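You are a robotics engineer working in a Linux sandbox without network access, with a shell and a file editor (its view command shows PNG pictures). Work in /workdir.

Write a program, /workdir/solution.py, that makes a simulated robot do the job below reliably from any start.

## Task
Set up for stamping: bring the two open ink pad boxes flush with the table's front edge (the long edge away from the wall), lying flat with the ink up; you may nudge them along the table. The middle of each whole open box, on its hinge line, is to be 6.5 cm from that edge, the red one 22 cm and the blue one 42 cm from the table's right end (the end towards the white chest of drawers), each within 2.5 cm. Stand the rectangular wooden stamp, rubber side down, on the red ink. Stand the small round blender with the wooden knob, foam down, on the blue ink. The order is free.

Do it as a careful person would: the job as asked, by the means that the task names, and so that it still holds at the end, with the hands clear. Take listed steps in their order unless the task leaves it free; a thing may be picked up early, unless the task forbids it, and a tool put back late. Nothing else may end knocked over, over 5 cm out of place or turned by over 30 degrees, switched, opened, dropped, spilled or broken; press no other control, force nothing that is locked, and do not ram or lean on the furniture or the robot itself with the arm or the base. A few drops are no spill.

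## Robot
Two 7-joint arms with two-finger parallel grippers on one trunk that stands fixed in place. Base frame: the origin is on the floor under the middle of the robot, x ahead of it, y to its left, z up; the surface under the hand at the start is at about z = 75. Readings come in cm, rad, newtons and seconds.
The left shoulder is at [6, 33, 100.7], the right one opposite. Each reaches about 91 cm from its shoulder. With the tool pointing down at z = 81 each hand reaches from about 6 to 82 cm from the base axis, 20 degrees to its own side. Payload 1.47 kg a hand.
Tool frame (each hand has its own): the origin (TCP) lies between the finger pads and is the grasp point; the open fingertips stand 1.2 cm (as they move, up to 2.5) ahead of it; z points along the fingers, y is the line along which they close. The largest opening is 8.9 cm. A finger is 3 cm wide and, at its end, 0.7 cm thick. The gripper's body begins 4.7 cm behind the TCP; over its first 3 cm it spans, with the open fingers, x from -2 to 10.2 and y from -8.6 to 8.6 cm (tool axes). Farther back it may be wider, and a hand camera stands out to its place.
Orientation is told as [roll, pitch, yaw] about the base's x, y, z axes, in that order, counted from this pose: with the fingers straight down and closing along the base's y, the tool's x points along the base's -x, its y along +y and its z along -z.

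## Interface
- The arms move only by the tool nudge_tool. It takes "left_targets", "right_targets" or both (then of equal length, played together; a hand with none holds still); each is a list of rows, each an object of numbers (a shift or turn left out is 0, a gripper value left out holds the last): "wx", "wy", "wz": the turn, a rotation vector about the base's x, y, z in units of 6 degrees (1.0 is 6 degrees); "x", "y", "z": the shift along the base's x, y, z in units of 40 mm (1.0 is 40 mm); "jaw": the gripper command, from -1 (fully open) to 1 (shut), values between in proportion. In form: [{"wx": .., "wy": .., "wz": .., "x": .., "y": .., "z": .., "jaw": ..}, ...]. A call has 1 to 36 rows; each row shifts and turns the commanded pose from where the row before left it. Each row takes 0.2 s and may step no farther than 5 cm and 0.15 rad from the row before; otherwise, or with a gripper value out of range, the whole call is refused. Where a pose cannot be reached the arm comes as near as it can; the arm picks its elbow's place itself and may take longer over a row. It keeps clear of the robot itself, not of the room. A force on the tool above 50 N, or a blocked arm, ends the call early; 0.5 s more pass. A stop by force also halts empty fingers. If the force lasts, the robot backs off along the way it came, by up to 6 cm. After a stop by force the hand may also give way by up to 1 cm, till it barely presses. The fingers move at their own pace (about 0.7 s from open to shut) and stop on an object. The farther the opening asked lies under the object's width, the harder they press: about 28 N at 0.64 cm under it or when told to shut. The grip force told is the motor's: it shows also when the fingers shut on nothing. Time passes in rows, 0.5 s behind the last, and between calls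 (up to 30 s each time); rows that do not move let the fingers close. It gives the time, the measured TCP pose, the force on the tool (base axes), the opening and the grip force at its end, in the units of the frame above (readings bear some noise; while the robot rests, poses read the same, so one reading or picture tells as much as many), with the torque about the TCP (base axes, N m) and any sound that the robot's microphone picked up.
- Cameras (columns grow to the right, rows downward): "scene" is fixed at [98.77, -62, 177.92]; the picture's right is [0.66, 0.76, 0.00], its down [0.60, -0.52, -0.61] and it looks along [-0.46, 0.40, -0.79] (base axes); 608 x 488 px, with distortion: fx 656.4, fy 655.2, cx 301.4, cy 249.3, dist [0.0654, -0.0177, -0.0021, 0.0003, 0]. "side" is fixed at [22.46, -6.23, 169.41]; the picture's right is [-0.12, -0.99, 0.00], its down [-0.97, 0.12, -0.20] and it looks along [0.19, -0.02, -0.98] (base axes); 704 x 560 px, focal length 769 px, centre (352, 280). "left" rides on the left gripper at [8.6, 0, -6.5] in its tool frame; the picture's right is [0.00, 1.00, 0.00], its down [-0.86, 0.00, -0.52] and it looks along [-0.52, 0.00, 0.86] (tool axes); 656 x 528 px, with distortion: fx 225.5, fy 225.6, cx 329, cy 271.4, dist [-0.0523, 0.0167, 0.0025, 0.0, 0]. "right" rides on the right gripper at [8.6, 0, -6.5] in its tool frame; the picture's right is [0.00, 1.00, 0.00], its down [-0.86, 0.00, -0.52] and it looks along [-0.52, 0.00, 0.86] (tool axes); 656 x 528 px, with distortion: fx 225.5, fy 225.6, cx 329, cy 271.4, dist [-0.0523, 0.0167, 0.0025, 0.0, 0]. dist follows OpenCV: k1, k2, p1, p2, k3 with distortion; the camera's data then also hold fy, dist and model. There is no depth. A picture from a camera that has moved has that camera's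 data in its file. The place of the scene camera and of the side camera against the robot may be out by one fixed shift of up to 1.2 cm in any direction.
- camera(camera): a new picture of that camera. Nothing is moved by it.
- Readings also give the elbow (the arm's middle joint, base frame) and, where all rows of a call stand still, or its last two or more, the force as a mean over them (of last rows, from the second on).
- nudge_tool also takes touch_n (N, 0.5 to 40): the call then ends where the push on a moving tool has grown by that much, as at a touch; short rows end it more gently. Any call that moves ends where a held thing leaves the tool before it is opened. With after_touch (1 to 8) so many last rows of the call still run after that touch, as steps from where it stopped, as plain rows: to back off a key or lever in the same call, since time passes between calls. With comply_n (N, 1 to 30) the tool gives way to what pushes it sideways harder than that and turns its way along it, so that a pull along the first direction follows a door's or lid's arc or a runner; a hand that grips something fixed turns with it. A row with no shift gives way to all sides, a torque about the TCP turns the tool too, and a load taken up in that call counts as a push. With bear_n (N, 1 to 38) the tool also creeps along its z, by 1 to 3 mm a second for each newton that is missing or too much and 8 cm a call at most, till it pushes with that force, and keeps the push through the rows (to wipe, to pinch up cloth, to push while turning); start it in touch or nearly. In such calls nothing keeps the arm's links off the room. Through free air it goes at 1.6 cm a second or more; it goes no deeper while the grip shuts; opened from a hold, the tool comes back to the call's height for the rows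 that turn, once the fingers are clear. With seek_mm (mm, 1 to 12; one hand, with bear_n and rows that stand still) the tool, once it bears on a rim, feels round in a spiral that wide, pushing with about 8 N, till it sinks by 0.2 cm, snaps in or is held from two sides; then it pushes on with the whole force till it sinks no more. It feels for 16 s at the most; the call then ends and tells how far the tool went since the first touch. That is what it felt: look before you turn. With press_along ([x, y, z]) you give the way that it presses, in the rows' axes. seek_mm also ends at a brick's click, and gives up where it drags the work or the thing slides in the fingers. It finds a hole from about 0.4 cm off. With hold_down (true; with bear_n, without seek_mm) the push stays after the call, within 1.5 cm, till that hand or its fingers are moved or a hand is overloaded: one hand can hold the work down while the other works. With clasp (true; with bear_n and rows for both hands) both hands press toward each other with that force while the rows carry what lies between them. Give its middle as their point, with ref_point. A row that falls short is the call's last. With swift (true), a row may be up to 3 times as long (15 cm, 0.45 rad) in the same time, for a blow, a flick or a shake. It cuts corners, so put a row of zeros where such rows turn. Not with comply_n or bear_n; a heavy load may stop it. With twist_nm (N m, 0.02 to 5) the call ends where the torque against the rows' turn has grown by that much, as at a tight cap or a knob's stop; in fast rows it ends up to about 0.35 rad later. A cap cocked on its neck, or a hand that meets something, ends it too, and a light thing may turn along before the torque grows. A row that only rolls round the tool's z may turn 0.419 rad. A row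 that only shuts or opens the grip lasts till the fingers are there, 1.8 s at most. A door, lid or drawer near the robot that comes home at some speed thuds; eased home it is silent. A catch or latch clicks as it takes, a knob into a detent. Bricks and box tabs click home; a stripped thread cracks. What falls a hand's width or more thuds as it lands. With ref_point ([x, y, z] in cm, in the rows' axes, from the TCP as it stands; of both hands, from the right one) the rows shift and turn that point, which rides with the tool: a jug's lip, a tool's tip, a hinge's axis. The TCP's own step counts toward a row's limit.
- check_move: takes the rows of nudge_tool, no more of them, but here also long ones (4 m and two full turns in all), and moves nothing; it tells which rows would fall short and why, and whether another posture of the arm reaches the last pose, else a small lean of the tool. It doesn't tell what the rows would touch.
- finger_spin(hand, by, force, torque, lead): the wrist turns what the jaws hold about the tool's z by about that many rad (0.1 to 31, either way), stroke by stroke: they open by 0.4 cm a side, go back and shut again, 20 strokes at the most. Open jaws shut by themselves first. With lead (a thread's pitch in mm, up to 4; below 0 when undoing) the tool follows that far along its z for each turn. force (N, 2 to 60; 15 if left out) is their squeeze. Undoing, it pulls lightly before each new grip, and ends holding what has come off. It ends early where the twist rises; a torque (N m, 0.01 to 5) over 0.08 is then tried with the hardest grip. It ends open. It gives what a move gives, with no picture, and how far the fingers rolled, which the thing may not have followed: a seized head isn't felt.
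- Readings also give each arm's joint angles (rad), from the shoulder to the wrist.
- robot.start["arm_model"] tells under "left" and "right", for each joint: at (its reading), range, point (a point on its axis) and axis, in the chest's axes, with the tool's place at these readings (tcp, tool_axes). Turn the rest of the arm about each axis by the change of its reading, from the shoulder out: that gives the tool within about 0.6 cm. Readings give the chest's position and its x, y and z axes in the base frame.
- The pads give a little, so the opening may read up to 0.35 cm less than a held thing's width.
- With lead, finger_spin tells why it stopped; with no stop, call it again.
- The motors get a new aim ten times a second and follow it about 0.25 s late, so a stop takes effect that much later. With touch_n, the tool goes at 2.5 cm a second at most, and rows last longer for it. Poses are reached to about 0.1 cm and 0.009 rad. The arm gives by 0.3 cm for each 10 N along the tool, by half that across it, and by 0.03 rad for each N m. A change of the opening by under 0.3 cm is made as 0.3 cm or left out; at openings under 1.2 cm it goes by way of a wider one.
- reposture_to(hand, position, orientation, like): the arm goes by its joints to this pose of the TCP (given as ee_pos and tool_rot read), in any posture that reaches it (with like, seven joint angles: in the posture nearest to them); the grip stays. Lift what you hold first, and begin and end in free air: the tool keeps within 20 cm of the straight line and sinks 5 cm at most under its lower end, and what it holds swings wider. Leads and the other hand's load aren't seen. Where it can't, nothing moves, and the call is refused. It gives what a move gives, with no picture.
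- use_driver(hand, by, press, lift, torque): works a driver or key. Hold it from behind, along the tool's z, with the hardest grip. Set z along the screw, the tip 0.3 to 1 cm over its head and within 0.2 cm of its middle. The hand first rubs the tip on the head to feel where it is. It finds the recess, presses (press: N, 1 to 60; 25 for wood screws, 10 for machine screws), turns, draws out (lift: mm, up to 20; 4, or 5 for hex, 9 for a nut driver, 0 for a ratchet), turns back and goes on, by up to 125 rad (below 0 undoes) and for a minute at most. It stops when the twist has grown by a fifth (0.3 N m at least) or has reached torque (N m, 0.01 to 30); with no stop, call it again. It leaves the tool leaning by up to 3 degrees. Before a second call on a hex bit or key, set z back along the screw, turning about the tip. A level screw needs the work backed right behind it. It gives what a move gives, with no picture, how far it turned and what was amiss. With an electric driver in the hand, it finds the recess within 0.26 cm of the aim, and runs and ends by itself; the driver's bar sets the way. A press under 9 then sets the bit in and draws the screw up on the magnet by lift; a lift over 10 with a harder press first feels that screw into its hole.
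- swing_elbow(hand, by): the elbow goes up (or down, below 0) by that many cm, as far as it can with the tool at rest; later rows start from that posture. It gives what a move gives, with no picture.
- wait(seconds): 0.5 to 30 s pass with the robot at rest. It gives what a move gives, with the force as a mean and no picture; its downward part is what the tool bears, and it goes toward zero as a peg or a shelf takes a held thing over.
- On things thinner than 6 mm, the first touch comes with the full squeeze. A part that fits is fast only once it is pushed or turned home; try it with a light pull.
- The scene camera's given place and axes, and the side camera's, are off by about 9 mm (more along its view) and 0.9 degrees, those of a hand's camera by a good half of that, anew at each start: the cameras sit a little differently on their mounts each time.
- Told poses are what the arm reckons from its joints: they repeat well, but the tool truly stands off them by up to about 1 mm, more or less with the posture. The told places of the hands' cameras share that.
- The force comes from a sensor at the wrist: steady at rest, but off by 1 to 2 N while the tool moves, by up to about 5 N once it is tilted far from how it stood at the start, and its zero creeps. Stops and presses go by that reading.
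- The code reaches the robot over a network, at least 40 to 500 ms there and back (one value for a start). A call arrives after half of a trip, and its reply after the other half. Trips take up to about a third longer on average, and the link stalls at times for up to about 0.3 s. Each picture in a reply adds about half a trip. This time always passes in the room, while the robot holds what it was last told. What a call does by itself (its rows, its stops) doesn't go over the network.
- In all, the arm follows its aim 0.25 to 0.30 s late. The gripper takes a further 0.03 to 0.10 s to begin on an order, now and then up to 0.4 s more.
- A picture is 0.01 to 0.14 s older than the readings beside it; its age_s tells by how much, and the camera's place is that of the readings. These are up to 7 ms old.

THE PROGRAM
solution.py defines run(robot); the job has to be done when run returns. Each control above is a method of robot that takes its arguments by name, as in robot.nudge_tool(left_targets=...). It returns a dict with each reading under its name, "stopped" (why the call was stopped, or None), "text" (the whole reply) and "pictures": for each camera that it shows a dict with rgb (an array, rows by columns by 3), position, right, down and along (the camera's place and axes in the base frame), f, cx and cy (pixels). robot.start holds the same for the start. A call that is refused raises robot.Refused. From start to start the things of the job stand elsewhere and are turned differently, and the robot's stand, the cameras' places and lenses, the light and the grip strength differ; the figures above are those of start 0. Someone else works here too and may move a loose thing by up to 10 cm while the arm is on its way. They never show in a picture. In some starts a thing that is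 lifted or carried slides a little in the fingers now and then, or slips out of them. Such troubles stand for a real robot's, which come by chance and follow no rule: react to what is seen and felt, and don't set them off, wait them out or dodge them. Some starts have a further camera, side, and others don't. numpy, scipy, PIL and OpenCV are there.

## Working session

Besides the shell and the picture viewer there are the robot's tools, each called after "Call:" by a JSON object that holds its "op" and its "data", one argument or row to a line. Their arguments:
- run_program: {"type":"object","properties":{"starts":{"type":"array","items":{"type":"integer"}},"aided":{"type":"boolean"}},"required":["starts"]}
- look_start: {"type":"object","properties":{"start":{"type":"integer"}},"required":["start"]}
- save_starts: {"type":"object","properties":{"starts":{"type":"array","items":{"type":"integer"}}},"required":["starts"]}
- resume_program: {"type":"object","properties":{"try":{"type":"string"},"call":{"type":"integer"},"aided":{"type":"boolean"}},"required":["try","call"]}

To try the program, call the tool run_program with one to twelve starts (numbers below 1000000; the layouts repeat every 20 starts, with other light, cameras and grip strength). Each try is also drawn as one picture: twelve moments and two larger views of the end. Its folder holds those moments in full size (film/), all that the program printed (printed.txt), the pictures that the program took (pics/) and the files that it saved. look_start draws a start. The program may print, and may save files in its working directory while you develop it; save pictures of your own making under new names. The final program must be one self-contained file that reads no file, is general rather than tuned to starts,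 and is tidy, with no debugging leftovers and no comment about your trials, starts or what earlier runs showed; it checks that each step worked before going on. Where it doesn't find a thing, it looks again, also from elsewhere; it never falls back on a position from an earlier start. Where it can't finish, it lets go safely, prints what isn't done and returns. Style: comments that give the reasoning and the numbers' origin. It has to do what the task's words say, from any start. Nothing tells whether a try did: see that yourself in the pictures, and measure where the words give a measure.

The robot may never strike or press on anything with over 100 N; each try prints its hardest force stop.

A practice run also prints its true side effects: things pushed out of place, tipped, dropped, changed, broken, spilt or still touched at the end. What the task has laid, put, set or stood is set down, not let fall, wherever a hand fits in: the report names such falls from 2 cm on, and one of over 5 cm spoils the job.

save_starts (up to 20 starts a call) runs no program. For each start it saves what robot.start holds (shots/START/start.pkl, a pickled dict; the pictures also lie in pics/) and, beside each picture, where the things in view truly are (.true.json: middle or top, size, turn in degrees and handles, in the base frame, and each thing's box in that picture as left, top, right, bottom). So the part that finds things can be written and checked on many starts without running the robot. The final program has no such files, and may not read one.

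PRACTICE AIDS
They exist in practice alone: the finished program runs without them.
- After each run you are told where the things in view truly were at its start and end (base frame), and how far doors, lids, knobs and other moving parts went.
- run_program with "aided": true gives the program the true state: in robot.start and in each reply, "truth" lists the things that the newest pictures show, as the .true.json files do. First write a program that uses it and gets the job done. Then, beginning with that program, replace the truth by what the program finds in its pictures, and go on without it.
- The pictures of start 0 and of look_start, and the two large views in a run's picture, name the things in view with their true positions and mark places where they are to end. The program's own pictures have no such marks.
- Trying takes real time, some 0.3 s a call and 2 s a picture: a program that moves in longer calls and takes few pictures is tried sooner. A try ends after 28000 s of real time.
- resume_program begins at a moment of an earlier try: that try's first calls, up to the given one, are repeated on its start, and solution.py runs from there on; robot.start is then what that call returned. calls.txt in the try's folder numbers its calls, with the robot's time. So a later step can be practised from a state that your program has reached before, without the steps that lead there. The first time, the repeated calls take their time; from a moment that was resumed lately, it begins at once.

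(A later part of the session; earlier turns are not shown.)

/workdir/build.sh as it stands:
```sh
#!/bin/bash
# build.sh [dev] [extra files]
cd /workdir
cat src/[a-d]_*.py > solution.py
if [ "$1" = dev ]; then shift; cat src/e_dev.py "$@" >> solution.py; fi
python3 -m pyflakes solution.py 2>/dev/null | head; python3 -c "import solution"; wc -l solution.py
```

```bash
cd /workdir; cat src/a_head.py src/d_job.py
```

```text
"""Set up for stamping: two open ink boxes to the table's front edge, a tool on each ink.

The hand cameras are first calibrated on the two ink rectangles; the same pictures give the
table's corner. From then on the program repeats "look, do the next thing that is missing,
look again", so a thing that someone has moved, or that has slipped, is found and done anew.

A box is too wide to be gripped whole, but its ink tray fits between the fingers, with one
finger standing in the lid. Held like that it is slid along the table.

Units: cm, rad, N. Places are in the base frame unless a comment says otherwise.
"""
from collections import Counter
from contextlib import suppress
from dataclasses import dataclass, replace

import cv2
import numpy as np
from scipy.optimize import least_squares
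from scipy.spatial.transform import Rotation

# ---- The job ----
INK_OF = {"stamp": "red", "blender": "blue"}
FROM_RIGHT_END = {"red": 22.0, "blue": 42.0}
BOXES, TOOLS = tuple(FROM_RIGHT_END), tuple(INK_OF)
THINGS = BOXES + TOOLS
WORDING = {"red": "the red box", "blue": "the blue box", "stamp": "the stamp", "blender": "the blender"}
HAND_FOR = {"red": "right", "stamp": "right", "blue": "left", "blender": "left"}
# The hinge is to be 6.5 from the edge; the box's front is exactly flush at 7.2. Aim between.
FROM_FRONT_EDGE = 6.85
# The task allows 2.5 cm, and pictures are good to about 0.5. An empty box is cheap to
# correct, so it is held closer (cm, rad) than one with its tool on it.
EMPTY_BOX_WITHIN = (0.9, 0.06)
LOADED_BOX_WITHIN = (1.6, 0.12)

# ---- The things (measured sizes) ----
TABLE_Z = 75.0                       # from the robot's description; set-downs go by touch
BOX_SIZE = np.array([14.4, 11.0])    # open box: across the hinge, along the hinge
RIM_Z = TABLE_Z + 1.6
INK_Z = TABLE_Z + 1.4
LID_Z = TABLE_Z + 0.3                # floor of the open lid
INK_SIZE = np.array([6.15, 9.9])     # the coloured face, out to its rounded edge
INK_FLAT = np.array([5.8, 9.6])      # the flat part of it
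INK_TO_HINGE = 3.6
TRAY_WIDTH = 7.4                     # the tray and the lid's wall next to it, +-0.2
INK_TO_TRAY = 0.2                    # middle of that width, from the ink's middle
STAMP_SIZE = np.array([5.8, 3.2, 2.4])
KNOB_WIDTH = 2.35
KNOB_AT = 5.0                        # height of the knob's widest part
UPRIGHT = 0.15                       # a tool that leans less than this stands

# ---- The robot (from its description) ----
SIDE = {"left": 1, "right": -1}
TOOL_DOWN = np.diag([-1.0, 1.0, -1.0])
FULL_OPENING = 8.9
BODY_BEHIND = 4.7                    # from the TCP to the gripper's body
SQUEEZE = 0.8                        # asked this far under a width, the grip is at full force
WRIST_RANGE = (0.45, 5.0)            # yaw toward the arm's own side, clear of its joint limits

# ---- Heights of the work ----
TRAVEL_Z = 90.0                      # the fingertips pass 5 cm over the tallest thing
LOOK_Z = 94.0                        # the hand camera shows some 25 cm all round
# A carried tool's underside. A blender that falls a few cm can topple and roll off the
# table, so it is kept low, and only at a box rises, far enough to allow for sliding.
CARRY_Z = TABLE_Z + 1.0
OVER_RIM_Z = RIM_Z + 1.5
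STAGE = 1.5                          # between looks; dragged so far, the blender tilts by 0.3 rad


# ======================================================================================
# Geometry
# ======================================================================================

def heading(angle):
    return np.array([np.cos(angle), np.sin(angle)])


def turn2(angle):
    return np.column_stack([heading(angle), heading(angle + np.pi / 2)])


def turn3(yaw, pitch=0.0, roll=0.0):
    return Rotation.from_euler("xyz", [roll, pitch, yaw]).as_matrix()


def wrap(angle, period=2 * np.pi):
    return (angle + period / 2) % period - period / 2


def grid(xs, ys, z):
    x, y = np.meshgrid(xs, ys, indexing="ij")
    return np.stack([x, y, np.full(x.shape, z)], axis=-1)


def tip_reach(opening):
    """How far the fingertips stand ahead of the TCP. They swing on 5.5 cm links, which
    gives the described 1.2 cm when open and 2.5 cm when nearly shut."""
    return np.sqrt(5.5 ** 2 - (opening / 2 - 0.9) ** 2) - 3.0


@dataclass
class Rect:
    """A footprint on the table. `middle` may hold many places, to try them all at once."""
    middle: np.ndarray
    yaw: float
    size: np.ndarray

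    def gap(self, other):
        """Free space between two footprints along the best separating axis; < 0: overlap."""
        mine, theirs = turn2(self.yaw), turn2(other.yaw)
        axes = np.hstack([mine, theirs])
        reach = (np.abs(axes.T @ mine) @ self.size + np.abs(axes.T @ theirs) @ other.size) / 2
        return np.max(np.abs((other.middle - self.middle) @ axes) - reach, axis=-1)

    def outside(self, points):
        """How far points lie outside the nearest side; < 0: inside."""
        local = (points - self.middle) @ turn2(self.yaw)
        return np.max(np.abs(local) - np.asarray(self.size) / 2, axis=-1)


@dataclass
class Pose:
    """A box: the middle of its ink, x toward the lid. A tool: the middle of its working
    face, z toward its top, x along the stamp's length."""
    place: np.ndarray
    axes: np.ndarray

    @property
    def xy(self):
        return self.place[:2]

    @property
    def yaw(self):
        return float(np.arctan2(self.axes[1, 0], self.axes[0, 0]))

    @property
    def lean(self):
        return float(np.arccos(np.clip(self.axes[2, 2], -1, 1)))

    def at(self, points):
        return self.place + np.asarray(points, float) @ self.axes.T

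    def times(self, inner):
        return Pose(self.at(inner.place), self.axes @ inner.axes)

    def inverse(self):
        return Pose(-self.place @ self.axes, self.axes.T)


def flat_pose(xy, z, yaw):
    return Pose(np.array([xy[0], xy[1], z], float), turn3(yaw))


def climb(score, start, steps, halvings=5):
    """Pattern search. The picture scores have no usable gradient, but one broad peak."""
    best, steps = np.array(start, float), np.array(steps, float)
    top = score(best)
    for _ in range(halvings):
        for _ in range(10):
            before = top
            for step in np.vstack([np.diag(steps), -np.diag(steps)]):
                value = score(best + step)
                if value > top:
                    top, best = value, best + step
            if top == before:
                break
        steps /= 2
    return best, top



# ======================================================================================
# Arms
# ======================================================================================

class Setback(Exception):
    """A step did not work. The hand lets go, and the job is looked at anew."""


class OutOfReach(Setback):
    """The hand fell short of a pose without touching anything."""


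class Arm:
    """One arm. A path is a list of points (x, y, z, yaw, pitch, roll), of which the last two
    may be left out. A pitch lifts the camera's side. The yaw counts on past half a turn
    toward the arm's own side, since that is the way in which the wrist has room."""
    SETTLE = [{"x": 0.0}] * 2    # still rows, as the arm follows its aim 0.3 s late

    def __init__(self, robot, hand):
        self.robot, self.hand, self.side = robot, hand, SIDE[hand]
        self.mount = np.zeros(6)
        self.home = np.array([40.0, 42.0 * self.side, 102.0])    # out of the other arm's way
        self.read(robot.start)

    def read(self, reply):
        roll, pitch, yaw = reply[f"{self.hand}_tool_rot"]
        middle = self.side * np.mean(WRIST_RANGE)
        self.yaw, self.pitch, self.roll = middle + wrap(yaw - middle), pitch, roll
        self.place = np.array(reply[f"{self.hand}_ee_pos"], float)
        self.opening = reply[f"{self.hand}_gripper_width"]

    @property
    def pose(self):
        return Pose(self.place, turn3(self.yaw, self.pitch, self.roll) @ TOOL_DOWN)

    def at_height(self, z):
        return (*self.place[:2], z, self.yaw, self.pitch, self.roll)

    def view(self):
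        picture = self.robot.camera(camera=self.hand)["pictures"][self.hand]
        return View(picture, self.mount, self.pose, self.opening)

    def play(self, rows, **options):
        reply = self.robot.nudge_tool(**{f"{self.hand}_targets": rows + self.SETTLE}, **options)
        self.read(reply)
        return reply["stopped"]

    def set_opening(self, width):
        self.play([{"jaw": float(np.clip(1 - 2 * width / FULL_OPENING, -1, 1))}])

    def move(self, path, step, touch=None):
        """Follow a path in rows of `step` cm at most; returns why it was stopped, or None."""
        path = np.array([np.pad(point, (0, 6 - len(point)))
                         for point in (self.at_height(self.place[2]), *path)])
        legs = np.diff(path, axis=0)
        needs = np.maximum(np.linalg.norm(legs[:, :3], axis=1) / step,
                           np.abs(legs[:, 3:]).sum(axis=1) / 0.14)    # a row may turn 0.15 rad
        progress = np.cumsum([0, *(needs + 1e-6)])
        marks = np.linspace(0, progress[-1], int(progress[-1]) + 2)
        points = np.column_stack([np.interp(marks, progress, column) for column in path.T])
        turns = Rotation.from_euler("ZYX", points[:, 3:])
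        # Rows are in units of 4 cm and 6 degrees.
        steps = np.hstack([np.diff(points[:, :3], axis=0) / 4,
                           np.degrees((turns[1:] * turns[:-1].inv()).as_rotvec()) / 6])
        rows = [dict(zip(("x", "y", "z", "wx", "wy", "wz"), row)) for row in steps.tolist()]
        most = 36 - len(self.SETTLE)
        for first in range(0, len(rows), most):
            stopped = self.play(rows[first:first + most], **({"touch_n": touch} if touch else {}))
            if stopped:
                return stopped
        return None

    def go(self, *path, step=4.0, touch=None):
        """Follow a path, and make sure that the hand got to its end."""
        end = path[-1]
        for points in (path, [end]):
            stopped = self.move(points, step, touch)
            if stopped:
                raise Setback(f"the {self.hand} hand {stopped.split(';')[0]}")
            askew = Rotation.from_matrix(self.pose.axes @ (turn3(*end[3:]) @ TOOL_DOWN).T)
            if np.linalg.norm(end[:3] - self.place) < 0.3 and askew.magnitude() < 0.04:
                return
        raise OutOfReach(f"the {self.hand} hand can't reach {np.round(end[:3])}")

    def rise(self, height=TRAVEL_Z):
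        """Straight up, slowly while the fingers may be beside something."""
        for z, step in ((TRAVEL_Z - 5, 1.5), (height, 4.0)):
            if self.place[2] < z - 2.5:
                self.move([self.at_height(z)], step)

    def travel(self, xy, z, yaw):
        self.rise()
        try:
            self.go((*xy, z, yaw))
        except OutOfReach:    # the arm picks its own elbow, and can drift into a cramped posture
            self.take_posture()
            self.go((*xy, z, yaw))

    def go_home(self):
        if np.linalg.norm(self.place - self.home) > 3:
            self.travel(self.home[:2], self.home[2], self.side * np.pi / 2)

    def take_posture(self):
        """Go home with the elbow up and the last joint placed for WRIST_RANGE."""
        self.rise(self.home[2])    # on this way the hand may sink by 5 cm
        with suppress(self.robot.Refused):
            self.read(self.robot.reposture_to(
                hand=self.hand, position=self.home.tolist(), orientation=[0, 0, self.side * np.pi / 2],
                like=[-0.25, -0.35, 0.0, 2.25, 0.0, 1.25, -1.8]))

    def lower_to_touch(self, expected_z, lowest_z):
        """Lower a held tool, at 0.4 cm a second, until it stands. 2.5 N is just above the
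        sensor's error in motion, so a touch that comes early is felt for a second time."""
        holding, touched_at = self.opening, np.inf
        while self.move([self.at_height(lowest_z)], 0.08, touch=2.5):
            if self.opening < holding - 0.5:
                raise Setback("the tool slipped out while it was lowered")
            if self.place[2] < expected_z + 0.3 or self.place[2] > touched_at - 0.2:
                return
            touched_at = self.place[2]


# ======================================================================================
# The job
# ======================================================================================

class Load:
    """A tool in a hand."""

    def __init__(self, tool, arm, grasp, pose):
        self.tool, self.arm, self.grasp = tool, arm, grasp
        self.in_hand = self.as_taken = arm.pose.inverse().times(pose)
        self.was_upright = pose.lean < UPRIGHT

    @property
    def pose(self):
        return self.arm.pose.times(self.in_hand)

    @property
    def is_held(self):
        """Empty fingers close on to the opening that was asked."""
        return self.arm.opening > self.grasp.width - SQUEEZE + 0.25

    @property
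    def is_loose(self):
        """After sliding 1.1 cm, the stamp has under 1 cm left between the pads."""
        return np.linalg.norm(self.in_hand.place - self.as_taken.place) > 1.1

    @property
    def swing(self):
        """The pitch that takes out a slight lean. At 0.35 rad the gripper's body is still
        above the TCP, whichever way it goes."""
        lean = lean_to_camera(self.pose, self.arm.yaw)
        slight = UPRIGHT < abs(lean) < 0.8 and abs(self.arm.pitch) < UPRIGHT
        return float(np.clip(lean, -0.35, 0.35)) if slight else 0.0

    def held_at(self, pitch):
        """The tool's pose, from the TCP, at this pitch of the hand."""
        return Pose(np.zeros(3), turn3(self.arm.yaw, pitch) @ TOOL_DOWN).times(self.in_hand)

    def hang(self, pitch):
        """How far the tool reaches below the TCP."""
        return -self.held_at(pitch).at(SHAPES[self.tool].points)[:, 2].min()


class Job:
    TRIES = 12    # steps spent on one thing before it is given up

    def __init__(self, robot):
        self.robot = robot
        self.arms = {hand: Arm(robot, hand) for hand in SIDE}
        self.scene = Scene()
        self.load = None
        self.tries = Counter()
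        self.misses = Counter()    # grasps in a row that failed on a thing that lay still

    def arm(self, hand):
        """This arm, once the other is out of its way."""
        for other in self.arms.values():
            if other.hand != hand:
                other.go_home()
        return self.arms[hand]

    def look(self, arm):
        return self.scene.take_in(arm.view(), holding=bool(self.load))

    def aim_camera(self, hand, xy, turn=np.pi, z=LOOK_Z, past=4.0):
        """The camera sits 8.6 cm to the side of the fingers. With these `past` the place,
        it shows between the two."""
        arm = self.arm(hand)
        yaw = arm.side * turn
        arm.travel(xy + past * heading(yaw), z, yaw)
        return arm

    # ---- Survey ----

    def rough_views(self):
        """The start's pictures; after them, as long as they are asked for, new ones."""
< truncated lines 369-403 >
... ink))
                    poses[colour] = flat_pose(ink.rect.middle, INK_Z, ink.rect.yaw)
        if any(len({view for by, view, _, _ in sightings if by == hand}) < 3 for hand in SIDE):
            raise Setback("too few pictures show an ink")
        mounts, misfit = calibrate(sightings)
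        if misfit > 0.12:    # a sound fit leaves about 0.05 cm
            raise Setback("the pictures disagree about the inks")
        for arm, view in views:
            arm.mount = mounts[arm.hand]
            view.set_mount(arm.mount)
        return [view for _, view in views]

    def survey(self):
        scene = self.scene
        for arm in self.arms.values():
            arm.take_posture()
        self.find_inks()
        for lift in (0, 3, 6):
            try:
                views = self.calibrate_cameras(lift)
            except Setback as setback:
                print(f"Looking again: {setback}.")
                continue
            views = [view for view in views if view.balance(scene.bare_points())]
            scene.table = find_table(views, [scene.poses[colour].xy for colour in BOXES])
            if scene.table:
                for view in views:
                    scene.take_in(view)
                return
        raise Setback("the table's corner could not be measured")

    # ---- Finding a thing again ----

    def examine(self, tool, hand, xy):
        """Look at a place from three sides; True if the tool is there, in whatever way."""
        scene = self.scene
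        views = [self.aim_camera(hand, xy, turn * np.pi, z=88, past=-2).view() for turn in (0.5, 1, 1.5)]
        pose = scene.identify(views, tool, xy)
        if pose:
            scene.poses[tool] = pose
            scene.doubted.discard(tool)
            scene.upset.discard(tool)
        return bool(pose)

    def search(self, name):
        """Look for a thing where it was, from three sides, then all along the table."""
        scene, examined = self.scene, []
        looks = [("right" if y < 32 else "left", scene.table.to_base((x, y)), np.pi)
                 for y in (8, 26, 44, 62) for x in (10, 24)]
        looks.sort(key=lambda look: look[0] != HAND_FOR[name])
        if name in scene.poses:
            looks[:0] = [(HAND_FOR[name], scene.poses[name].xy, turn * np.pi) for turn in (1, 0.5, 1.5)]
        for hand, xy, turn in looks:
            try:
                if name in self.look(self.aim_camera(hand, xy, turn)):
                    return
                if name in BOXES:
                    continue
                # Upside down, the stamp shows too little wood to stand out.
                for place in scene.likely_places(name)[:2] + [xy] * (not examined):
                    if all(np.linalg.norm(place - old) > 3 for old in examined):
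                        examined.append(place)
                        if self.examine(name, hand, place):
                            return
            except Setback as setback:
                print(f"Looking from elsewhere: {setback}.")
        self.tries[name] += self.TRIES // 2
        if name in TOOLS:
            scene.poses.pop(name, None)
        raise Setback(f"{WORDING[name]} is nowhere to be seen")

    # ---- Taking hold and letting go ----

    def confirm(self, arm, name, grasp, slack, needed=True):
        """Look again on the way in. Returns the grasp as the closer view gives it; more than
        `slack` cm of difference means that the thing was moved."""
        if name not in self.look(arm):
            if needed and not self.scene.is_fallen(name):    # that takes several pictures
                raise Setback(f"{WORDING[name]} is not where it was")
            return grasp
        same = [option for option in grasp_options(name, self.scene.poses[name])
                if abs(option.yaw - grasp.yaw) < 0.15 and abs(option.drawback - grasp.drawback) < 0.1
                and np.linalg.norm(option.place - grasp.place) < slack]
        if not same:
            self.misses[name] = 0
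            raise Setback(f"{WORDING[name]} has moved")
        return same[0]

    def take(self, name):
        """Go down to a thing in stages, looking at each, and close the fingers on it."""
        scene, arm = self.scene, self.arm(HAND_FOR[name])
        grasps = scene.grasps(name)[:3]
        grasp = grasps[self.misses[name] // 2 % len(grasps)]    # after two misses, another way
        self.misses[name] += 1
        arm.travel(grasp.place[:2], TRAVEL_Z + 1, grasp.yaw)
        grasp = self.confirm(arm, name, grasp, 1.5)
        hover = footprint(name, scene.poses[name])[1] + 3.5    # fingertips 1 to 2 cm above it
        arm.go((*grasp.place[:2], hover, grasp.yaw), step=2.0)
        grasp = self.confirm(arm, name, grasp, 1.0)
        arm.set_opening(grasp.opening)
        arm.go((*grasp.place[:2], hover, grasp.yaw), (*grasp.place, grasp.yaw), step=0.3, touch=4)
        # So close, the fingers may hide it; their width then tells if it is there.
        self.confirm(arm, name, grasp, 1.0, needed=False)
        arm.set_opening(grasp.width - SQUEEZE)
        # The pads give by up to 0.35 cm; a tool that lies askew is held by its corners.
        if not -0.45 < arm.opening - grasp.width < (1.2 if scene.is_fallen(name) else 0.45):
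            raise Setback(f"the fingers closed to {arm.opening:.1f} cm on {WORDING[name]}")
        self.misses[name] = 0
        return arm, replace(grasp, place=arm.place, yaw=arm.yaw)

    def release(self, arm, opening):
        arm.set_opening(opening)
        self.load = None
        arm.rise()
        arm.set_opening(FULL_OPENING)

    def check(self, arm, name):
        """The step counts only when a picture has shown its result."""
        self.scene.doubted.add(name)
        self.look(arm)

    # ---- Boxes ----

    def slide_box(self, colour):
        scene = self.scene
        arm, grasp = self.take(colour)
        for _ in range(2):
            way = scene.box_way(colour, replace(grasp, place=arm.place, yaw=arm.yaw))
            if way is None:
                raise Setback(f"something has got into the way of {WORDING[colour]}")
            arm.go(*way, step=0.5, touch=10)    # sliding takes about 1 N
            # If it has shifted in the fingers, that is put right before they open.
            if colour not in self.look(arm) or scene.box_is_within(colour, 0.5, 0.04):
                break
        self.release(arm, grasp.opening)
        self.check(arm, colour)

    # ---- Tools ----

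    def pick_up(self, tool):
        arm, grasp = self.take(tool)
        self.load = Load(tool, arm, grasp, self.scene.poses[tool])

    def watch_load(self):
        """See that the tool still sits in the fingers. Where it has slid down, their opening
        stays the same, so it takes a picture to tell."""
        load, scene = self.load, self.scene
        if not load.is_held:
            raise Setback(f"{WORDING[load.tool]} slipped out")
        self.look(load.arm)
        if load.was_upright and scene.last_view.balanced:
            pose = follow_held(scene.last_view, scene.table, load.tool, load.pose)
            if pose:
                load.in_hand = load.arm.pose.inverse().times(pose)
        scene.poses[load.tool] = load.pose
        if load.is_loose and scene.is_clear(load.tool):    # over a box, it is carried on
            raise Setback(f"{WORDING[load.tool]} has slid in the fingers")

    def carry(self, aim):
        """Bring the held tool over a place; aim() gives that, and the hand's yaw there.
        It goes in short stages, with a look and a new plan after each, since a tool that has
        slid down would drag, or catch at a box."""
        load, scene = self.load, self.scene
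        arm, tool = load.arm, load.tool
        for _ in range(80):    # enough for the table's whole working length
            way = scene.way(tool, replace(load.grasp, place=arm.place, yaw=arm.yaw), *aim(),
                            around=set(TOOLS) - {tool}, over=BOXES)
            if way is None:
                break
            # At full height more than a stage before a box's wall.
            heights = np.interp(way[:, 3], (STAGE + 0.3, STAGE + 3), (OVER_RIM_Z, CARRY_Z))
            path = np.vstack([(*arm.place, arm.yaw),
                              np.insert(way[:, :3], 2, heights + load.hang(0), axis=1)])
            gone = np.cumsum([0, *np.linalg.norm(np.diff(path[:, :3], axis=0), axis=1)])
            if gone[-1] < 0.4 and abs(path[-1, 3] - arm.yaw) < 0.04:
                return
            arm.go(*path[gone < STAGE], [np.interp(STAGE, gone, column) for column in path.T], step=0.6)
            self.watch_load()
        raise Setback(f"there is no way to carry {WORDING[tool]}")

    def set_down(self, level, pitch=0.0):
        """Pitch the hand about the tool's foot to stand it up, lower it, and let go."""
        load, scene = self.load, self.scene
        arm, pitch, foot = load.arm, pitch or load.swing, load.pose.xy
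        if pitch:
            arm.go(*[(*(foot - load.held_at(angle).xy), level + 1 + load.hang(angle), arm.yaw, angle)
                     for angle in np.linspace(0, pitch, 12)], step=0.6)
        hang = load.hang(arm.pitch)
        arm.lower_to_touch(level + hang, TABLE_Z - 0.5 + hang)
        scene.poses[load.tool] = flat_pose(load.pose.xy, level, load.pose.yaw)
        if not load.was_upright or load.is_loose:
            scene.upset.add(load.tool)
        self.release(arm, load.grasp.opening)
        if abs(arm.pitch) > UPRIGHT:    # which has swung the elbow out of its usual place
            arm.take_posture()
        self.check(arm, load.tool)

    def stand_on_ink(self, tool):
        scene, colour = self.scene, INK_OF[tool]
        self.pick_up(tool)
        arm = self.load.arm

        def aim():    # square to the box, which lays the stamp's length along the ink's
            if not scene.box_is_within(colour, *LOADED_BOX_WITHIN):
                raise Setback(f"{WORDING[colour]} has left its place")
            box = scene.poses[colour]
            return box.xy, min(wrist_yaws(arm.hand, box.yaw + np.pi / 2, np.pi),
                               key=lambda yaw: abs(yaw - arm.yaw))

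        self.carry(aim)
        self.set_down(INK_Z)

    def put_aside(self, tool):
        """Put a tool on a free spot; one that has fallen is righted there, if the grasp allows."""
        if not self.load:
            self.pick_up(tool)
        load, table = self.load, self.scene.table
        arm, spot, yaw = load.arm, self.scene.free_spot(tool), load.arm.yaw
        if load.grasp.righting:    # the fingers are to point away from the robot
            yaw = table.yaw + arm.side * np.pi
        elif load.pose.lean > 0.8:    # its top away from the robot suits the next grasp
            yaw = max(wrist_yaws(arm.hand, 0, np.pi / 8), key=lambda option: heading(table.yaw)
                      @ turn2(option - arm.yaw) @ load.pose.axes[:2, 2])
        self.carry(lambda: (spot, yaw))
        self.set_down(TABLE_Z, load.grasp.righting)

    # ---- The whole ----

    def let_go(self):
        """After a setback: set a held tool down, open the fingers and lift the hands."""
        load = self.load
        if load:
            self.scene.poses[load.tool] = load.pose
            if load.is_held and not self.scene.is_clear(load.tool) and abs(load.arm.pitch) < UPRIGHT:
                with suppress(Setback, self.robot.Refused):
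                    self.put_aside(load.tool)
            if self.load and load.is_held:
                with suppress(Setback, self.robot.Refused):
                    self.set_down(TABLE_Z)
            if self.load:
                self.scene.poses[load.tool] = flat_pose(load.pose.xy, TABLE_Z, 0)
            self.load = None
            self.scene.doubted.add(load.tool)
            self.scene.upset.add(load.tool)
        for arm in self.arms.values():
            if arm.place[2] < TRAVEL_Z - 3:    # a little at first, not to push what is beside
                self.release(arm, arm.opening + 2)

    def next_step(self):
        """The next thing to do, as (method, name), or None. Boxes come first: the hand that
        slides one needs the room where its tool is to stand."""
        scene = self.scene
        names = [name for name in THINGS if self.tries[name] < self.TRIES]
        for name in reversed(names):
            if name in scene.doubted:
                return self.search, name
        tools = [name for name in names if name in TOOLS]
        boxes = [name for name in names if name in BOXES and not scene.is_done(name)]
        for tool in tools:
            if scene.is_fallen(tool):
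                return self.put_aside, tool
        for colour in boxes:
            if scene.grasps(colour):
                return self.slide_box, colour
        for in_the_way in [[tool] for tool in tools] + [tools]:
            if any(scene.grasps(colour, in_the_way) for colour in boxes):
                return self.put_aside, min(in_the_way, key=self.tries.__getitem__)
        for tool in tools:
            if scene.is_done(INK_OF[tool]) and not scene.is_done(tool):
                return self.stand_on_ink, tool
        return None

    def inspect(self):
        """See every thing once more, since a later step may have disturbed an earlier one."""
        self.scene.doubted.update(THINGS)
        for colour in reversed(BOXES):
            self.look(self.aim_camera(HAND_FOR[colour], self.scene.poses[colour].xy))

    def work(self):
        self.survey()
        inspected = False
        for _ in range(80):
            method, name = self.next_step() or (None, None)
            if not method and inspected:
                return
            try:
                if not method:
                    inspected = True
                    self.inspect()
                    continue
                if method != self.search:
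                    inspected = False
                    self.tries[name] += 1
                method(name)
            except (Setback, self.robot.Refused) as setback:
                print(f"Trying again: {setback}.")
                self.let_go()
                self.scene.doubted.update({name} & set(THINGS))
                self.scene.upset.update({name} & set(TOOLS))

    def left_undone(self):
        return [f"{WORDING[name]} is not "
                + ("flush at its place" if name in BOXES else f"standing on the {INK_OF[name]} ink")
                for name in THINGS if not self.scene.is_done(name)]


def run(robot):
    job = Job(robot)
    try:
        job.work()
    except (Setback, robot.Refused) as setback:
        print(f"Giving up: {setback}.")
    try:
        job.let_go()
        for arm in job.arms.values():
            arm.go_home()
    except (Setback, robot.Refused) as setback:
        print(f"A hand stays where it is: {setback}.")
    undone = job.left_undone()
    print("Not done: " + "; ".join(undone) + "." if undone else "Done.")
```

```bash
cd /workdir; sed -n 195,240p src/d_job.py; cat src/c_scene.py
```

```text
    # ---- Survey ----

    def rough_views(self):
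        """The start's pictures; after them, as long as they are asked for, new ones."""
        yield from map(View, self.robot.start["pictures"].values())
        for x in (50, 65):
            for hand in SIDE:
                for y in (8, 30):
                    yield self.aim_camera(hand, np.array([x, y * SIDE[hand]]), z=102).view()

    def find_inks(self):
        poses = self.scene.poses
        for view in self.rough_views():
            for colour in BOXES:
                ink = colour not in poses and find_ink(view, colour)
                if ink:
                    poses[colour] = flat_pose(ink.rect.middle, INK_Z, ink.rect.yaw)
            if len(poses) == len(BOXES):
                return
        raise Setback("an ink box is nowhere to be seen")

    def calibrate_cameras(self, lift):
        """Each hand looks at its ink from three sides, and from places far enough apart to
        tell a turned camera from a turned scene. Returns those pictures."""
        poses, views, sightings, marks = self.scene.poses, [], [], {}
        for own in BOXES:
            arm = self.arm(HAND_FOR[own])
            for outward, z, turn in ((8, 98, 0.5), (13, 96, 1.0), (-5, 94, 1.0), (0, 89, 1.5)):
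                arm.travel(poses[own].xy + (0, outward * arm.side), z + lift, arm.side * turn * np.pi)
                view = arm.view()
                views.append((arm, view))
                for colour in BOXES:
                    ink = find_ink(view, colour)
                    if not ink:
                        continue
                    # Uncalibrated sightings differ by up to 2 cm; more, and it was moved.
                    if colour not in marks or np.linalg.norm(ink.rect.middle - poses[colour].xy) > 2.5:
                        marks[colour] = len(sightings)
                    sightings.append((arm.hand, view, marks[colour], ink))
                    poses[colour] = flat_pose(ink.rect.middle, INK_Z, ink.rect.yaw)
        if any(len({view for by, view, _, _ in sightings if by == hand}) < 3 for hand in SIDE):
            raise Setback("too few pictures show an ink")
        mounts, misfit = calibrate(sightings)
        if misfit > 0.12:    # a sound fit leaves about 0.05 cm
            raise Setback("the pictures disagree about the inks")

# ======================================================================================
# Footprints and grasps
# ======================================================================================

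def footprint(name, pose):
    """A thing's rectangle seen from above, and the height of its top."""
    if name in BOXES:
        return Rect(pose.at((INK_TO_HINGE, 0, 0))[:2], pose.yaw, BOX_SIZE), RIM_Z
    points = pose.at(SHAPES[name].points)
    middle, size, degrees = cv2.minAreaRect(points[:, :2].astype(np.float32))
    return Rect(np.array(middle), np.radians(degrees), np.array(size)), points[:, 2].max()


def solid_parts(name, pose):
    """Like footprint, but a box is its tray and its lid's three walls: a finger fits between."""
    if name not in BOXES:
        return [footprint(name, pose)]
    parts = (((0.2, 0), (7.6, 11)), ((10.5, 0), (0.6, 11)),
             ((7.2, 5.2), (7.2, 0.6)), ((7.2, -5.2), (7.2, 0.6)))
    return [(Rect(pose.at((*middle, 0))[:2], pose.yaw, size), RIM_Z) for middle, size in parts]


def hand_footprints(xy, z, yaw, opening, level):
    """The parts of a downward hand that reach below a level. The fingers are 3 cm wide and
    thicken from 0.7 cm at the tip toward the body, which spans 12.2 x 17.2 cm."""
    behind, tip = level - z, tip_reach(opening)
    if behind < -tip:
        return []
    thick = np.interp(behind, (-tip, 2.5, BODY_BEHIND), (0.7, 4.0, 8.6 - opening / 2))
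    aside = heading(yaw + np.pi / 2) * (opening + thick) / 2
    parts = [Rect(xy + side * aside, yaw, (3.0, thick)) for side in (-1, 1)]
    if behind > BODY_BEHIND:
        parts.append(Rect(xy - 4.1 * heading(yaw), yaw, (12.2, 17.2)))
    return parts


@dataclass
class Grasp:
    place: np.ndarray       # of the TCP
    yaw: float              # the fingers close across this direction; the camera is behind it
    width: float            # between the fingers when they hold
    opening: float          # on the way in and out
    drawback: float = 0.0   # 0 for the grasp that suits the thing best
    righting: float = 0.0   # the hand's pitch that stands a fallen tool up


def wrist_yaws(hand, yaw, period):
    """All yaws, whole periods apart from this one, that the wrist can take."""
    yaws = wrap(yaw, period) + period * np.arange(-20, 21)
    return yaws[(SIDE[hand] * yaws >= WRIST_RANGE[0]) & (SIDE[hand] * yaws <= WRIST_RANGE[1])]


def pinches(tool, xy, tips_z, yaws, width):
    """Grasps of a tool. They are deep, so that it can slide a little and still be held;
    close beside a box the fingers open less, or stay above the rim."""
    deep, wide = tips_z + tip_reach(width), min(width + 2.6, FULL_OPENING)
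    ways = [(0.0, deep, wide), (0.5, deep, width + 1.3)]
    if tool == "stamp":    # the round knob would be squeezed out of so shallow a grip
        ways.append((1.5, max(deep, RIM_Z + 0.35 + tip_reach(wide)), wide))
    return [Grasp(np.append(xy, z), yaw, width, opening, drawback)
            for drawback, z, opening in ways for yaw in yaws]


def lean_to_camera(pose, yaw):
    """The pitch by which a hand at this yaw would stand a tool up; upside down, it is > 0."""
    top = pose.axes[:, 2]
    return wrap(np.arctan2(-top[:2] @ heading(yaw), top[2]) - 0.5) + 0.5


def fallen_grasps(tool, pose):
    """Grasps of a tool that lies or leans. The fingers close along the line about which it
    fell. The hand can pitch far only with its camera going up, so a grasp can right the
    tool if the camera is on the side of its top; any other can only move and turn it."""
    hand, middle = HAND_FOR[tool], pose.at(SHAPES[tool].pinch)
    if tool == "stamp":
        # Its more level axis; 1 cm toward the print keeps the fingers off the table later.
        level = int(abs(pose.axes[2, 1]) < abs(pose.axes[2, 0]) - 0.1)
        yaw = np.arctan2(pose.axes[1, level], pose.axes[0, level]) + np.pi / 2
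        width, depth, shift, most, others = STAMP_SIZE[level], 0.6, 1.0, 1.2, []
    else:
        yaw = np.arctan2(pose.axes[1, 2], pose.axes[0, 2])
        width, depth, shift, most = KNOB_WIDTH, 0.8, 0.0, 1.45
        whole = pose.at(SHAPES[tool].middle)    # lengthwise, if a wall is beside the knob
        length = np.ptp(pose.at(SHAPES[tool].points)[:, :2] @ heading(yaw))
        others = [replace(grasp, drawback=grasp.drawback + 2.5) for grasp in pinches(
            tool, whole[:2], whole[2] - 0.9, wrist_yaws(hand, yaw + np.pi / 2, np.pi), length)]
    grasps = []
    for grasp in pinches(tool, middle[:2], middle[2] - depth, wrist_yaws(hand, yaw, np.pi), width):
        lean, to_camera = lean_to_camera(pose, grasp.yaw), np.append(-heading(grasp.yaw), 0)
        # Let go within 0.38 rad of upright, the blender comes to stand. The stamp does so
        # from 0.6 rad, and from upside down it is worth a first quarter turn.
        if lean > 0.6 and (tool == "stamp" or lean < most + 0.38):
            grasp = replace(grasp, place=grasp.place + shift * to_camera, righting=min(lean, most))
        elif abs(lean) > 0.6:
            grasp.drawback += 2
        grasps.append(grasp)
    return grasps + others


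def grasp_options(name, pose):
    hand = HAND_FOR[name]
    if name in BOXES:
        # The back fingertip stays above the lid's floor, but well below its wall's edge.
        place = np.append(pose.at((INK_TO_TRAY, 0, 0))[:2], LID_Z + 1.1 + tip_reach(FULL_OPENING))
        return [Grasp(place, yaw, TRAY_WIDTH, FULL_OPENING)
                for yaw in wrist_yaws(hand, pose.yaw + np.pi / 2, np.pi)]
    if pose.lean > UPRIGHT:
        return fallen_grasps(name, pose)
    if name == "stamp":
        return pinches(name, pose.xy, pose.place[2] + 0.5, wrist_yaws(hand, pose.yaw, np.pi), STAMP_SIZE[1])
    # The fingertips end just above the blender's disc.
    return pinches(name, pose.xy, pose.place[2] + 2.3, wrist_yaws(hand, 0, np.pi / 4), KNOB_WIDTH)


# ======================================================================================
# What lies where, and where there is room
# ======================================================================================

class Scene:
    """The table, and each thing's pose as it was last seen."""

    def __init__(self):
        self.table = None
        self.poses = {}
        self.doubted = set(THINGS)    # not seen yet, or not seen where they should have been
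        self.upset = set()            # tools that may have fallen, which one picture can't tell
        self.last_view = None

    # ---- Seeing ----

    def bare_points(self):
        """Points at table level that mostly show the bare top: the strip along the front
        edge, or, while that isn't known, the boxes' surroundings."""
        boxes = [footprint(colour, self.poses[colour])[0] for colour in BOXES]
        if self.table:
            points = grid(np.arange(1, 26, 0.5), np.arange(1, 80, 0.5), TABLE_Z).reshape(-1, 3)
            points[:, :2] = self.table.to_base(points[:, :2])
        else:
            around = grid(np.arange(-14, 5, 0.5), np.arange(-14, 14, 0.5), TABLE_Z).reshape(-1, 3)
            points = np.vstack([around + (*box.middle, 0) for box in boxes])
        return points[np.min([box.outside(points[:, :2]) for box in boxes], axis=0) > 1.3][None]

    def support(self, xy_on_ink, xy_on_table):
        """The level that a tool stands on, from where it would be at the two heights."""
        for colour in BOXES:
            box = self.poses[colour]
            lid = Rect(box.at((2 * INK_TO_HINGE, 0, 0))[:2], box.yaw, BOX_SIZE / (2, 1))
            if Rect(box.xy, box.yaw, INK_SIZE).outside(xy_on_ink) < 0:
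                return INK_Z
            # A tool's middle is 1.5 cm from its side, so nearer a wall it must be on top of it.
            if lid.outside(xy_on_table) < -1.2:
                return LID_Z
            if footprint(colour, box)[0].outside(xy_on_table) < 0.8:
                return RIM_Z
        return TABLE_Z

    def is_fallen(self, tool):
        return tool in self.poses and self.poses[tool].lean > UPRIGHT

    def is_other_tool(self, tool, xy):
        """Whether a patch of wood is explained by the other tool."""
        return any(np.linalg.norm(self.poses[other].at(SHAPES[other].middle)[:2] - xy)
                   < (6 if other in self.upset else 3)
                   for other in TOOLS if other != tool and other in self.poses)

    def find_tool(self, view, tool):
        if self.is_fallen(tool):
            sight = follow_tool(view, self.table, tool, self.poses[tool])
        else:
            sight = (find_stamp if tool == "stamp" else find_blender)(view, self.table, self.support)
        return sight[1] if sight and not self.is_other_tool(tool, sight[1].xy) else None

    def find_box(self, view, colour):
        ink = find_ink(view, colour)
        return box_pose(view, ink.rect) if ink and view.steep(np.append(ink.rect.middle, INK_Z)) else None

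    def take_in(self, view, holding=False):
        """Update the poses from a picture; returns the names of the things found in it.
        A held tool hides part of the picture, so then it only serves to follow the boxes."""
        view.balance(self.bare_points())
        found = set()
        for name in BOXES if holding or not view.balanced else THINGS:
            if name in self.upset:
                continue
            pose = (self.find_box if name in BOXES else self.find_tool)(view, name)
            if pose:
                self.poses[name] = pose
                self.doubted.discard(name)
                found.add(name)
            elif name in self.poses and not holding:
                if view.shows(self.poses[name].at((0, 0, 1)), 6 if name in BOXES else 3.5):
                    self.doubted.add(name)
        self.last_view = view
        return found

    def identify(self, views, tool, xy):
        """The pose of a tool near a place, from pictures of several sides, or None."""
        views = [view for view in views if view.balance(self.bare_points())]
        if len(views) < 2:
            return None
        if tool == "stamp":    # its outline is much the same standing and leaning; its print is not
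            sights = [find_stamp(view, self.table, self.support) for view in views]
            if all(sights) and np.ptp([pose.xy for _, pose in sights], axis=0).max() < 0.7:
                return sights[0][1]
        match, pose = fit_tool(views, self.table, tool, np.append(xy, TABLE_Z + 2))
        if match < 0.86:    # the right tool gives about 0.95, the other up to 0.8
            return None
        if pose.lean < UPRIGHT:
            return flat_pose(pose.xy, self.support(pose.xy, pose.xy), pose.yaw)
        return pose

    def likely_places(self, tool):
        """Where in the last picture a tool may lie: the nearest to its last place first."""
        view = self.last_view
        spots = wood_spots(view, wood_evidence(view, self.table, SHAPES[tool].hue), TABLE_Z + 2)
        last = self.poses[tool].xy if tool in self.poses else view.camera.xy
        return sorted((spot for spot in spots if not self.is_other_tool(tool, spot)),
                      key=lambda spot: np.linalg.norm(spot - last))

    # ---- Judging ----

    def box_goal(self, colour):
        xy = self.table.to_base((FROM_FRONT_EDGE - INK_TO_HINGE, FROM_RIGHT_END[colour]))
        return flat_pose(xy, INK_Z, self.table.yaw)

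    def box_is_within(self, colour, distance, angle):
        box, goal, hinge = self.poses[colour], self.box_goal(colour), (INK_TO_HINGE, 0, 0)
        return (np.linalg.norm(box.at(hinge) - goal.at(hinge)) < distance
                and abs(wrap(box.yaw - goal.yaw)) < angle)

    def is_done(self, name):
        if name in self.doubted:
            return False
        if name in TOOLS:    # upright, near the middle, with its whole sole on the ink
            tool, box = self.poses[name], self.poses[INK_OF[name]]
            sole = tool.at(SHAPES[name].sole)[:, :2]
            return (tool.lean < UPRIGHT and np.linalg.norm(tool.xy - box.xy) < 1.3
                    and Rect(box.xy, box.yaw, INK_SIZE).outside(sole).max() < 0)
        loaded = any(self.is_done(tool) for tool in TOOLS if INK_OF[tool] == name)
        return self.box_is_within(name, *(LOADED_BOX_WITHIN if loaded else EMPTY_BOX_WITHIN))

    def is_clear(self, tool):
        """Whether there is only the table under a tool."""
        rect, _ = footprint(tool, self.poses[tool])
        return all(rect.gap(footprint(name, pose)[0]) > 0.3
                   for name, pose in self.poses.items() if name != tool)

    # ---- Planning ----

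    def obstacles(self, names):
        return [part for name in names if name in self.poses
                for part in solid_parts(name, self.poses[name])]

    def room(self, name, grasp):
        """The least gap between the open hand at this grasp and any other thing."""
        return min((part.gap(rect) for rect, top in self.obstacles(set(THINGS) - {name})
                    for part in hand_footprints(grasp.place[:2], grasp.place[2], grasp.yaw,
                                                grasp.opening, top + 0.3)), default=np.inf)

    def way(self, name, grasp, xy, yaw, around, over=()):
        """A way with one bend on which the hand brings the thing that it holds to xy, itself
        turning to yaw. It goes round the things in `around`, and little over those in `over`.
        Returns rows of (x, y, yaw, gap to the latter) for the hand, or None if it is blocked."""
        load, _ = footprint(name, self.poses[name])
        here, z, turn = grasp.place[:2], grasp.place[2], yaw - grasp.yaw
        there = xy - turn2(turn) @ (self.poses[name].xy - here)
        ends = self.table.to_local(np.array([here, there]))
        low, high = ends.min(axis=0), ends.max(axis=0)
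        # Nothing goes nearer the edge than it has to, and a box no farther back than it is,
        # for the paper things behind it.
        bends = grid(np.linspace(low[0], high[0] + 8 * (name in TOOLS), 15),
                     np.linspace(max(low[1] - 14, 4), high[1] + 14, 31), 0)[..., :2]
        bends = self.table.to_base(np.vstack([ends.mean(axis=0), *bends]))
        places = np.vstack([np.linspace(here, bends, 21), np.linspace(bends, there, 21)[1:]])
        turns = np.linspace(0, turn, len(places))

        def gaps(names):
            least, obstacles = np.full(places.shape[:2], 99.0), self.obstacles(names)
            for row, place, turned_by in zip(least, places, turns):
                moved = Rect(place + turn2(turned_by) @ (load.middle - here), load.yaw + turned_by, load.size)
                for rect, top in obstacles:
                    hand = hand_footprints(place, z, grasp.yaw + turned_by, grasp.opening, top + 0.3)
                    row[:] = np.min([row] + [part.gap(rect) for part in [moved, *hand]], axis=0)
            return least

        beside, above = gaps(around), gaps(over)
        # 0.6 cm covers two sightings' errors; what is nearer already must not get nearer.
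        free = beside.min(axis=0) > np.clip(beside[0, 0] - 0.1, 0, 0.6)
        if not free.any():
            return None
        risk = 1 + np.clip(2.5 - beside, 0, 3) + np.clip(1.5 - above, 0, 2)
        costs = (np.linalg.norm(np.diff(places, axis=0), axis=2) * risk[1:]).sum(axis=0)
        best = np.argmin(np.where(free, costs.round(2), np.inf))
        return np.column_stack([places[:, best], grasp.yaw + turns, above[:, best]])

    def box_way(self, colour, grasp, leave_out=()):
        """Rows of (x, y, z, yaw) that slide a box to its place, or None."""
        goal = self.box_goal(colour)
        yaw = grasp.yaw + wrap(goal.yaw - self.poses[colour].yaw)
        if not WRIST_RANGE[0] <= SIDE[HAND_FOR[colour]] * yaw <= WRIST_RANGE[1]:
            return None
        way = self.way(colour, grasp, goal.xy, yaw, set(THINGS) - {colour, *leave_out})
        return None if way is None else np.insert(way[:, :3], 2, grasp.place[2], axis=1)

    def grasps(self, name, leave_out=()):
        """The grasps worth trying, best first; for a box, those from which it can be slid."""
        def cost(grasp):    # a quarter turn to its own side is the arm's easiest posture
            return (grasp.drawback + 5 * max(0.6 - self.room(name, grasp), 0)
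                    + 0.1 * abs(abs(grasp.yaw) - np.pi / 2))
        return sorted((grasp for grasp in grasp_options(name, self.poses[name])
                       if name in TOOLS or self.box_way(name, grasp, leave_out) is not None), key=cost)

    def free_spot(self, tool):
        """The nearest bare place that no box has to pass. It is 13 cm from the front edge:
        well short of the paper things, and a hand pitched there has its arm beyond the table."""
        points = grid((13.0,), np.arange(5.0, 72.0), TABLE_Z)[0]
        spots = points[:, :2] = self.table.to_base(points[:, :2])
        taken = [rect for rect, _ in self.obstacles(set(TOOLS) - {tool})]
        for colour in BOXES:
            now, goal = (footprint(colour, pose)[0] for pose in (self.poses[colour], self.box_goal(colour)))
            taken += [replace(now, middle=middle) for middle in np.linspace(now.middle, goal.middle, 5)]
        # 8 cm leave room for the tool and for the fingers beside it.
        crowded = np.maximum(8 - np.min([rect.outside(spots) for rect in taken], axis=0), 0)
        around = grid((-3, 0, 3), (-3, 0, 3), 0.0).reshape(-1, 3)
        bare, seen = bare_map([self.last_view], points[:, None] + around)
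        distance = np.linalg.norm(spots - self.poses[tool].xy, axis=1)
        return spots[np.argmin(distance + 30 * crowded + 10 * (seen - bare).mean(axis=1))]
```

```bash
cd /workdir; cat src/e_dev.py dev/x3.py dev/sum.sh; ls runs | tail -12
```

```text
# ---- dev harness ----
import builtins as _b
_F = None
def _log(*a):
    global _F
    if _F is None: _F = open('dbg.txt', 'w')
    _b.print(*a, file=_F, flush=True)
def print(*a):
    _log('>>', *a); _b.print(str(a[0]).replace('stopped in row','')[:100])
np.set_printoptions(precision=2, suppress=True, linewidth=200)
_N = [0]; _V = []
def _wrap(cls, name, after):
    f = getattr(cls, name)
    def g(self, *a, **k):
        r = f(self, *a, **k); after(self, r, *a, **k); return r
    setattr(cls, name, g)
def _view(self, v):
    _N[0] += 1; v.n = _N[0]
    _V.append(dict(n=v.n, hand=self.hand, mount=self.mount, place=self.place, angles=(self.yaw,self.pitch,self.roll), w=self.opening))
    import pickle; pickle.dump(_V, open('views.pkl', 'wb'))
_wrap(Arm, 'view', _view)
_wrap(Scene, 'take_in', lambda s, r, v, holding=False: not holding and _log(f'  view {v.n} z{v.tool.place[2]:.0f}', *[f'{n}{s.poses[n].place}/{np.degrees(s.poses[n].yaw):.0f}' + (f'/lean{np.degrees(s.poses[n].lean):.0f}' if s.poses[n].lean > .01 else '') for n in sorted(r)], 'doubt' if s.doubted else '', *s.doubted))
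_wrap(Arm, 'play', lambda s, r, rows, **k: r and _log('  stop', s.hand, s.place, s.opening, r[:75]))
_wrap(Arm, 'set_opening', lambda s, r, w: abs(min(w, 8.9) - s.opening) > .2 and _log(f'  grip {w:.2f} -> {s.opening}', s.place, round(s.yaw,2)))
_wrap(Arm, 'read', lambda s, r, reply: setattr(s, 'q', (np.array(reply.get(s.hand+'_joint angles')), np.array(reply.get(s.hand+'_elbow')))))
_tp = Arm.take_posture
def _take_posture(s):
    _log('  posture', s.hand, s.place, *s.q); _tp(s); _log('   ->', s.place, *s.q)
Arm.take_posture = _take_posture
_wrap(Job, 'next_step', lambda s, r: _log('STEP', r and (r[0].__name__, r[1])))
_wrap(Job, 'examine', lambda s, r, t, h, xy: _log('  examine', t, xy, r, r and (s.scene.poses[t].at(SHAPES[t].middle), round(np.degrees(s.scene.poses[t].lean)))))
_fh = follow_held
def follow_held(v, t, tool, pose):
    r = _fh(v, t, tool, pose)
    if r: _log('  SLID', v.n, tool, v.tool.place, r.place - pose.place, round(r.lean, 2))
    return r
_wrap(Job, 'carry', lambda s, r, aim: _log('  carried', _N[0], s.load.pose.place, round(s.load.arm.yaw, 2)))
_wrap(Job, 'survey', lambda s, r: _log('table', s.scene.table.corner, np.degrees(s.scene.table.yaw)))
_cal = calibrate
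def calibrate(s):
    r = _cal(s); _log('cal', len(s), round(r[1], 3)); return r

MODE='mix'
_run=run
def run(robot):
    job=Job(robot); job.survey(); sc=job.scene
    job.survey=lambda:None
    rng=np.random.default_rng(int(abs(robot.start['pictures']['scene']['position'][0])*1000))
    job.tries['stamp']=job.tries['blender']=99; job.work(); job.tries.clear()
    for tool in ('stamp','blender'):
      try:
        if tool in sc.doubted: job.search(tool)
        arm=job.arm(HAND_FOR[tool]); p=sc.poses[tool]
        mode=MODE if MODE!='mix' else rng.choice(['drop','tilt'])
        if tool=='stamp' and mode=='tilt':
            yaw=min(wrist_yaws(arm.hand,p.yaw+np.pi/2,np.pi),key=lambda y:abs(abs(y)-2.5))
            g=Grasp(np.append(p.xy,77.8),yaw,5.8,8.0)
            arm.travel(p.xy,91,yaw); arm.set_opening(8.0); arm.go((*g.place,yaw),step=1); arm.set_opening(5.0)
        else: arm,g=job.take(tool)
        arm.go((*(g.place+(0,0,6)),g.yaw))
        box=sc.poses[INK_OF[tool]]; kind=rng.choice(['bare','rim','lid','ink','rim'] if mode=='tilt' else ['rim','rim','hinge','back'])
        off={'bare':(3,arm.side*11),'rim':(rng.uniform(0,3),arm.side*rng.uniform(5.0,6.5)),'lid':(rng.uniform(5,8),0),'ink':(rng.uniform(0,1),0),
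             'hinge':(rng.uniform(3.8,5),rng.uniform(-3,3)),'back':(rng.uniform(9.5,11.5),rng.uniform(-3,3))}[kind]
        xy=box.xy+off; yaw=arm.side*rng.uniform(1.2,4.2)
        if mode=='tilt':
            yaw=arm.side*rng.choice([rng.uniform(0.6,1.6),rng.uniform(4.6,5.0),rng.uniform(2.6,3.6)])
            tilt=np.radians(rng.uniform(55,65) if tool=='stamp' else rng.uniform(45,60))
            arm.go((*xy,g.place[2]+6,yaw))
            back=heading(yaw)*(1.5 if tool=='stamp' else 3)
            arm.go((*(xy+back),84,yaw,tilt))
            arm.go((*(xy+back),(80.3 if tool=='stamp' else 81.6)-(1.3 if kind=='bare' else 0),yaw,tilt),step=1)
        else:
            arm.go((*xy,g.place[2]+6,yaw)); arm.go((*xy,g.place[2]+3.1,yaw))
        arm.set_opening(8.9); arm.rise(); robot.wait(seconds=2)
        sc.poses[tool]=flat_pose(xy,TABLE_Z,0); sc.doubted.add(tool); sc.upset.add(tool)
        r=robot.camera(camera=arm.hand); T={t['name']:t for t in r.get('truth',[])}
        t=T.get({'stamp':'wooden block stamp','blender':'foam ink blender'}[tool])
        print(f"TIP {tool} {mode} {kind} {t and t['centre']} {t and t['tilt']}")
      except (Setback,robot.Refused) as e:
        print('fail '+tool+' '+str(e)[:80]); job.let_go()
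    job.work(); job.let_go()
    for arm in job.arms.values(): arm.go_home()
    print('undone '+str(job.left_undone())+str(dict(job.tries)))
#!/bin/bash
# sum.sh run-number
for d in /workdir/runs/$1_*; do echo -n "${d##*start}: "; grep -h 'grip [125]\.\| stop \|SLID\|carried' $d/dbg.txt | sed -E 's/.*grip [0-9.]+ -> ([0-9.]+) \[ *\S+ +\S+ +([0-9.]+) *\].*/g\1@\2/; s/ *stop (l|r)\w+ \[ *\S+ +\S+ +([0-9.]+) *\] (\S+).*/s\3@\2/; s/ *carried ([0-9]+).*/c\1/' | tr '\n' ' ' | tr -s ' '; echo; done
013_start119
013_start120
013_start121
013_start122
013_start123
014_start117
015_start117
016_start117
017_start101
017_start117
017_start118
017_start34
```

```bash
cd /workdir; ./build.sh dev dev/x3.py
```

```text
1696 solution.py
```

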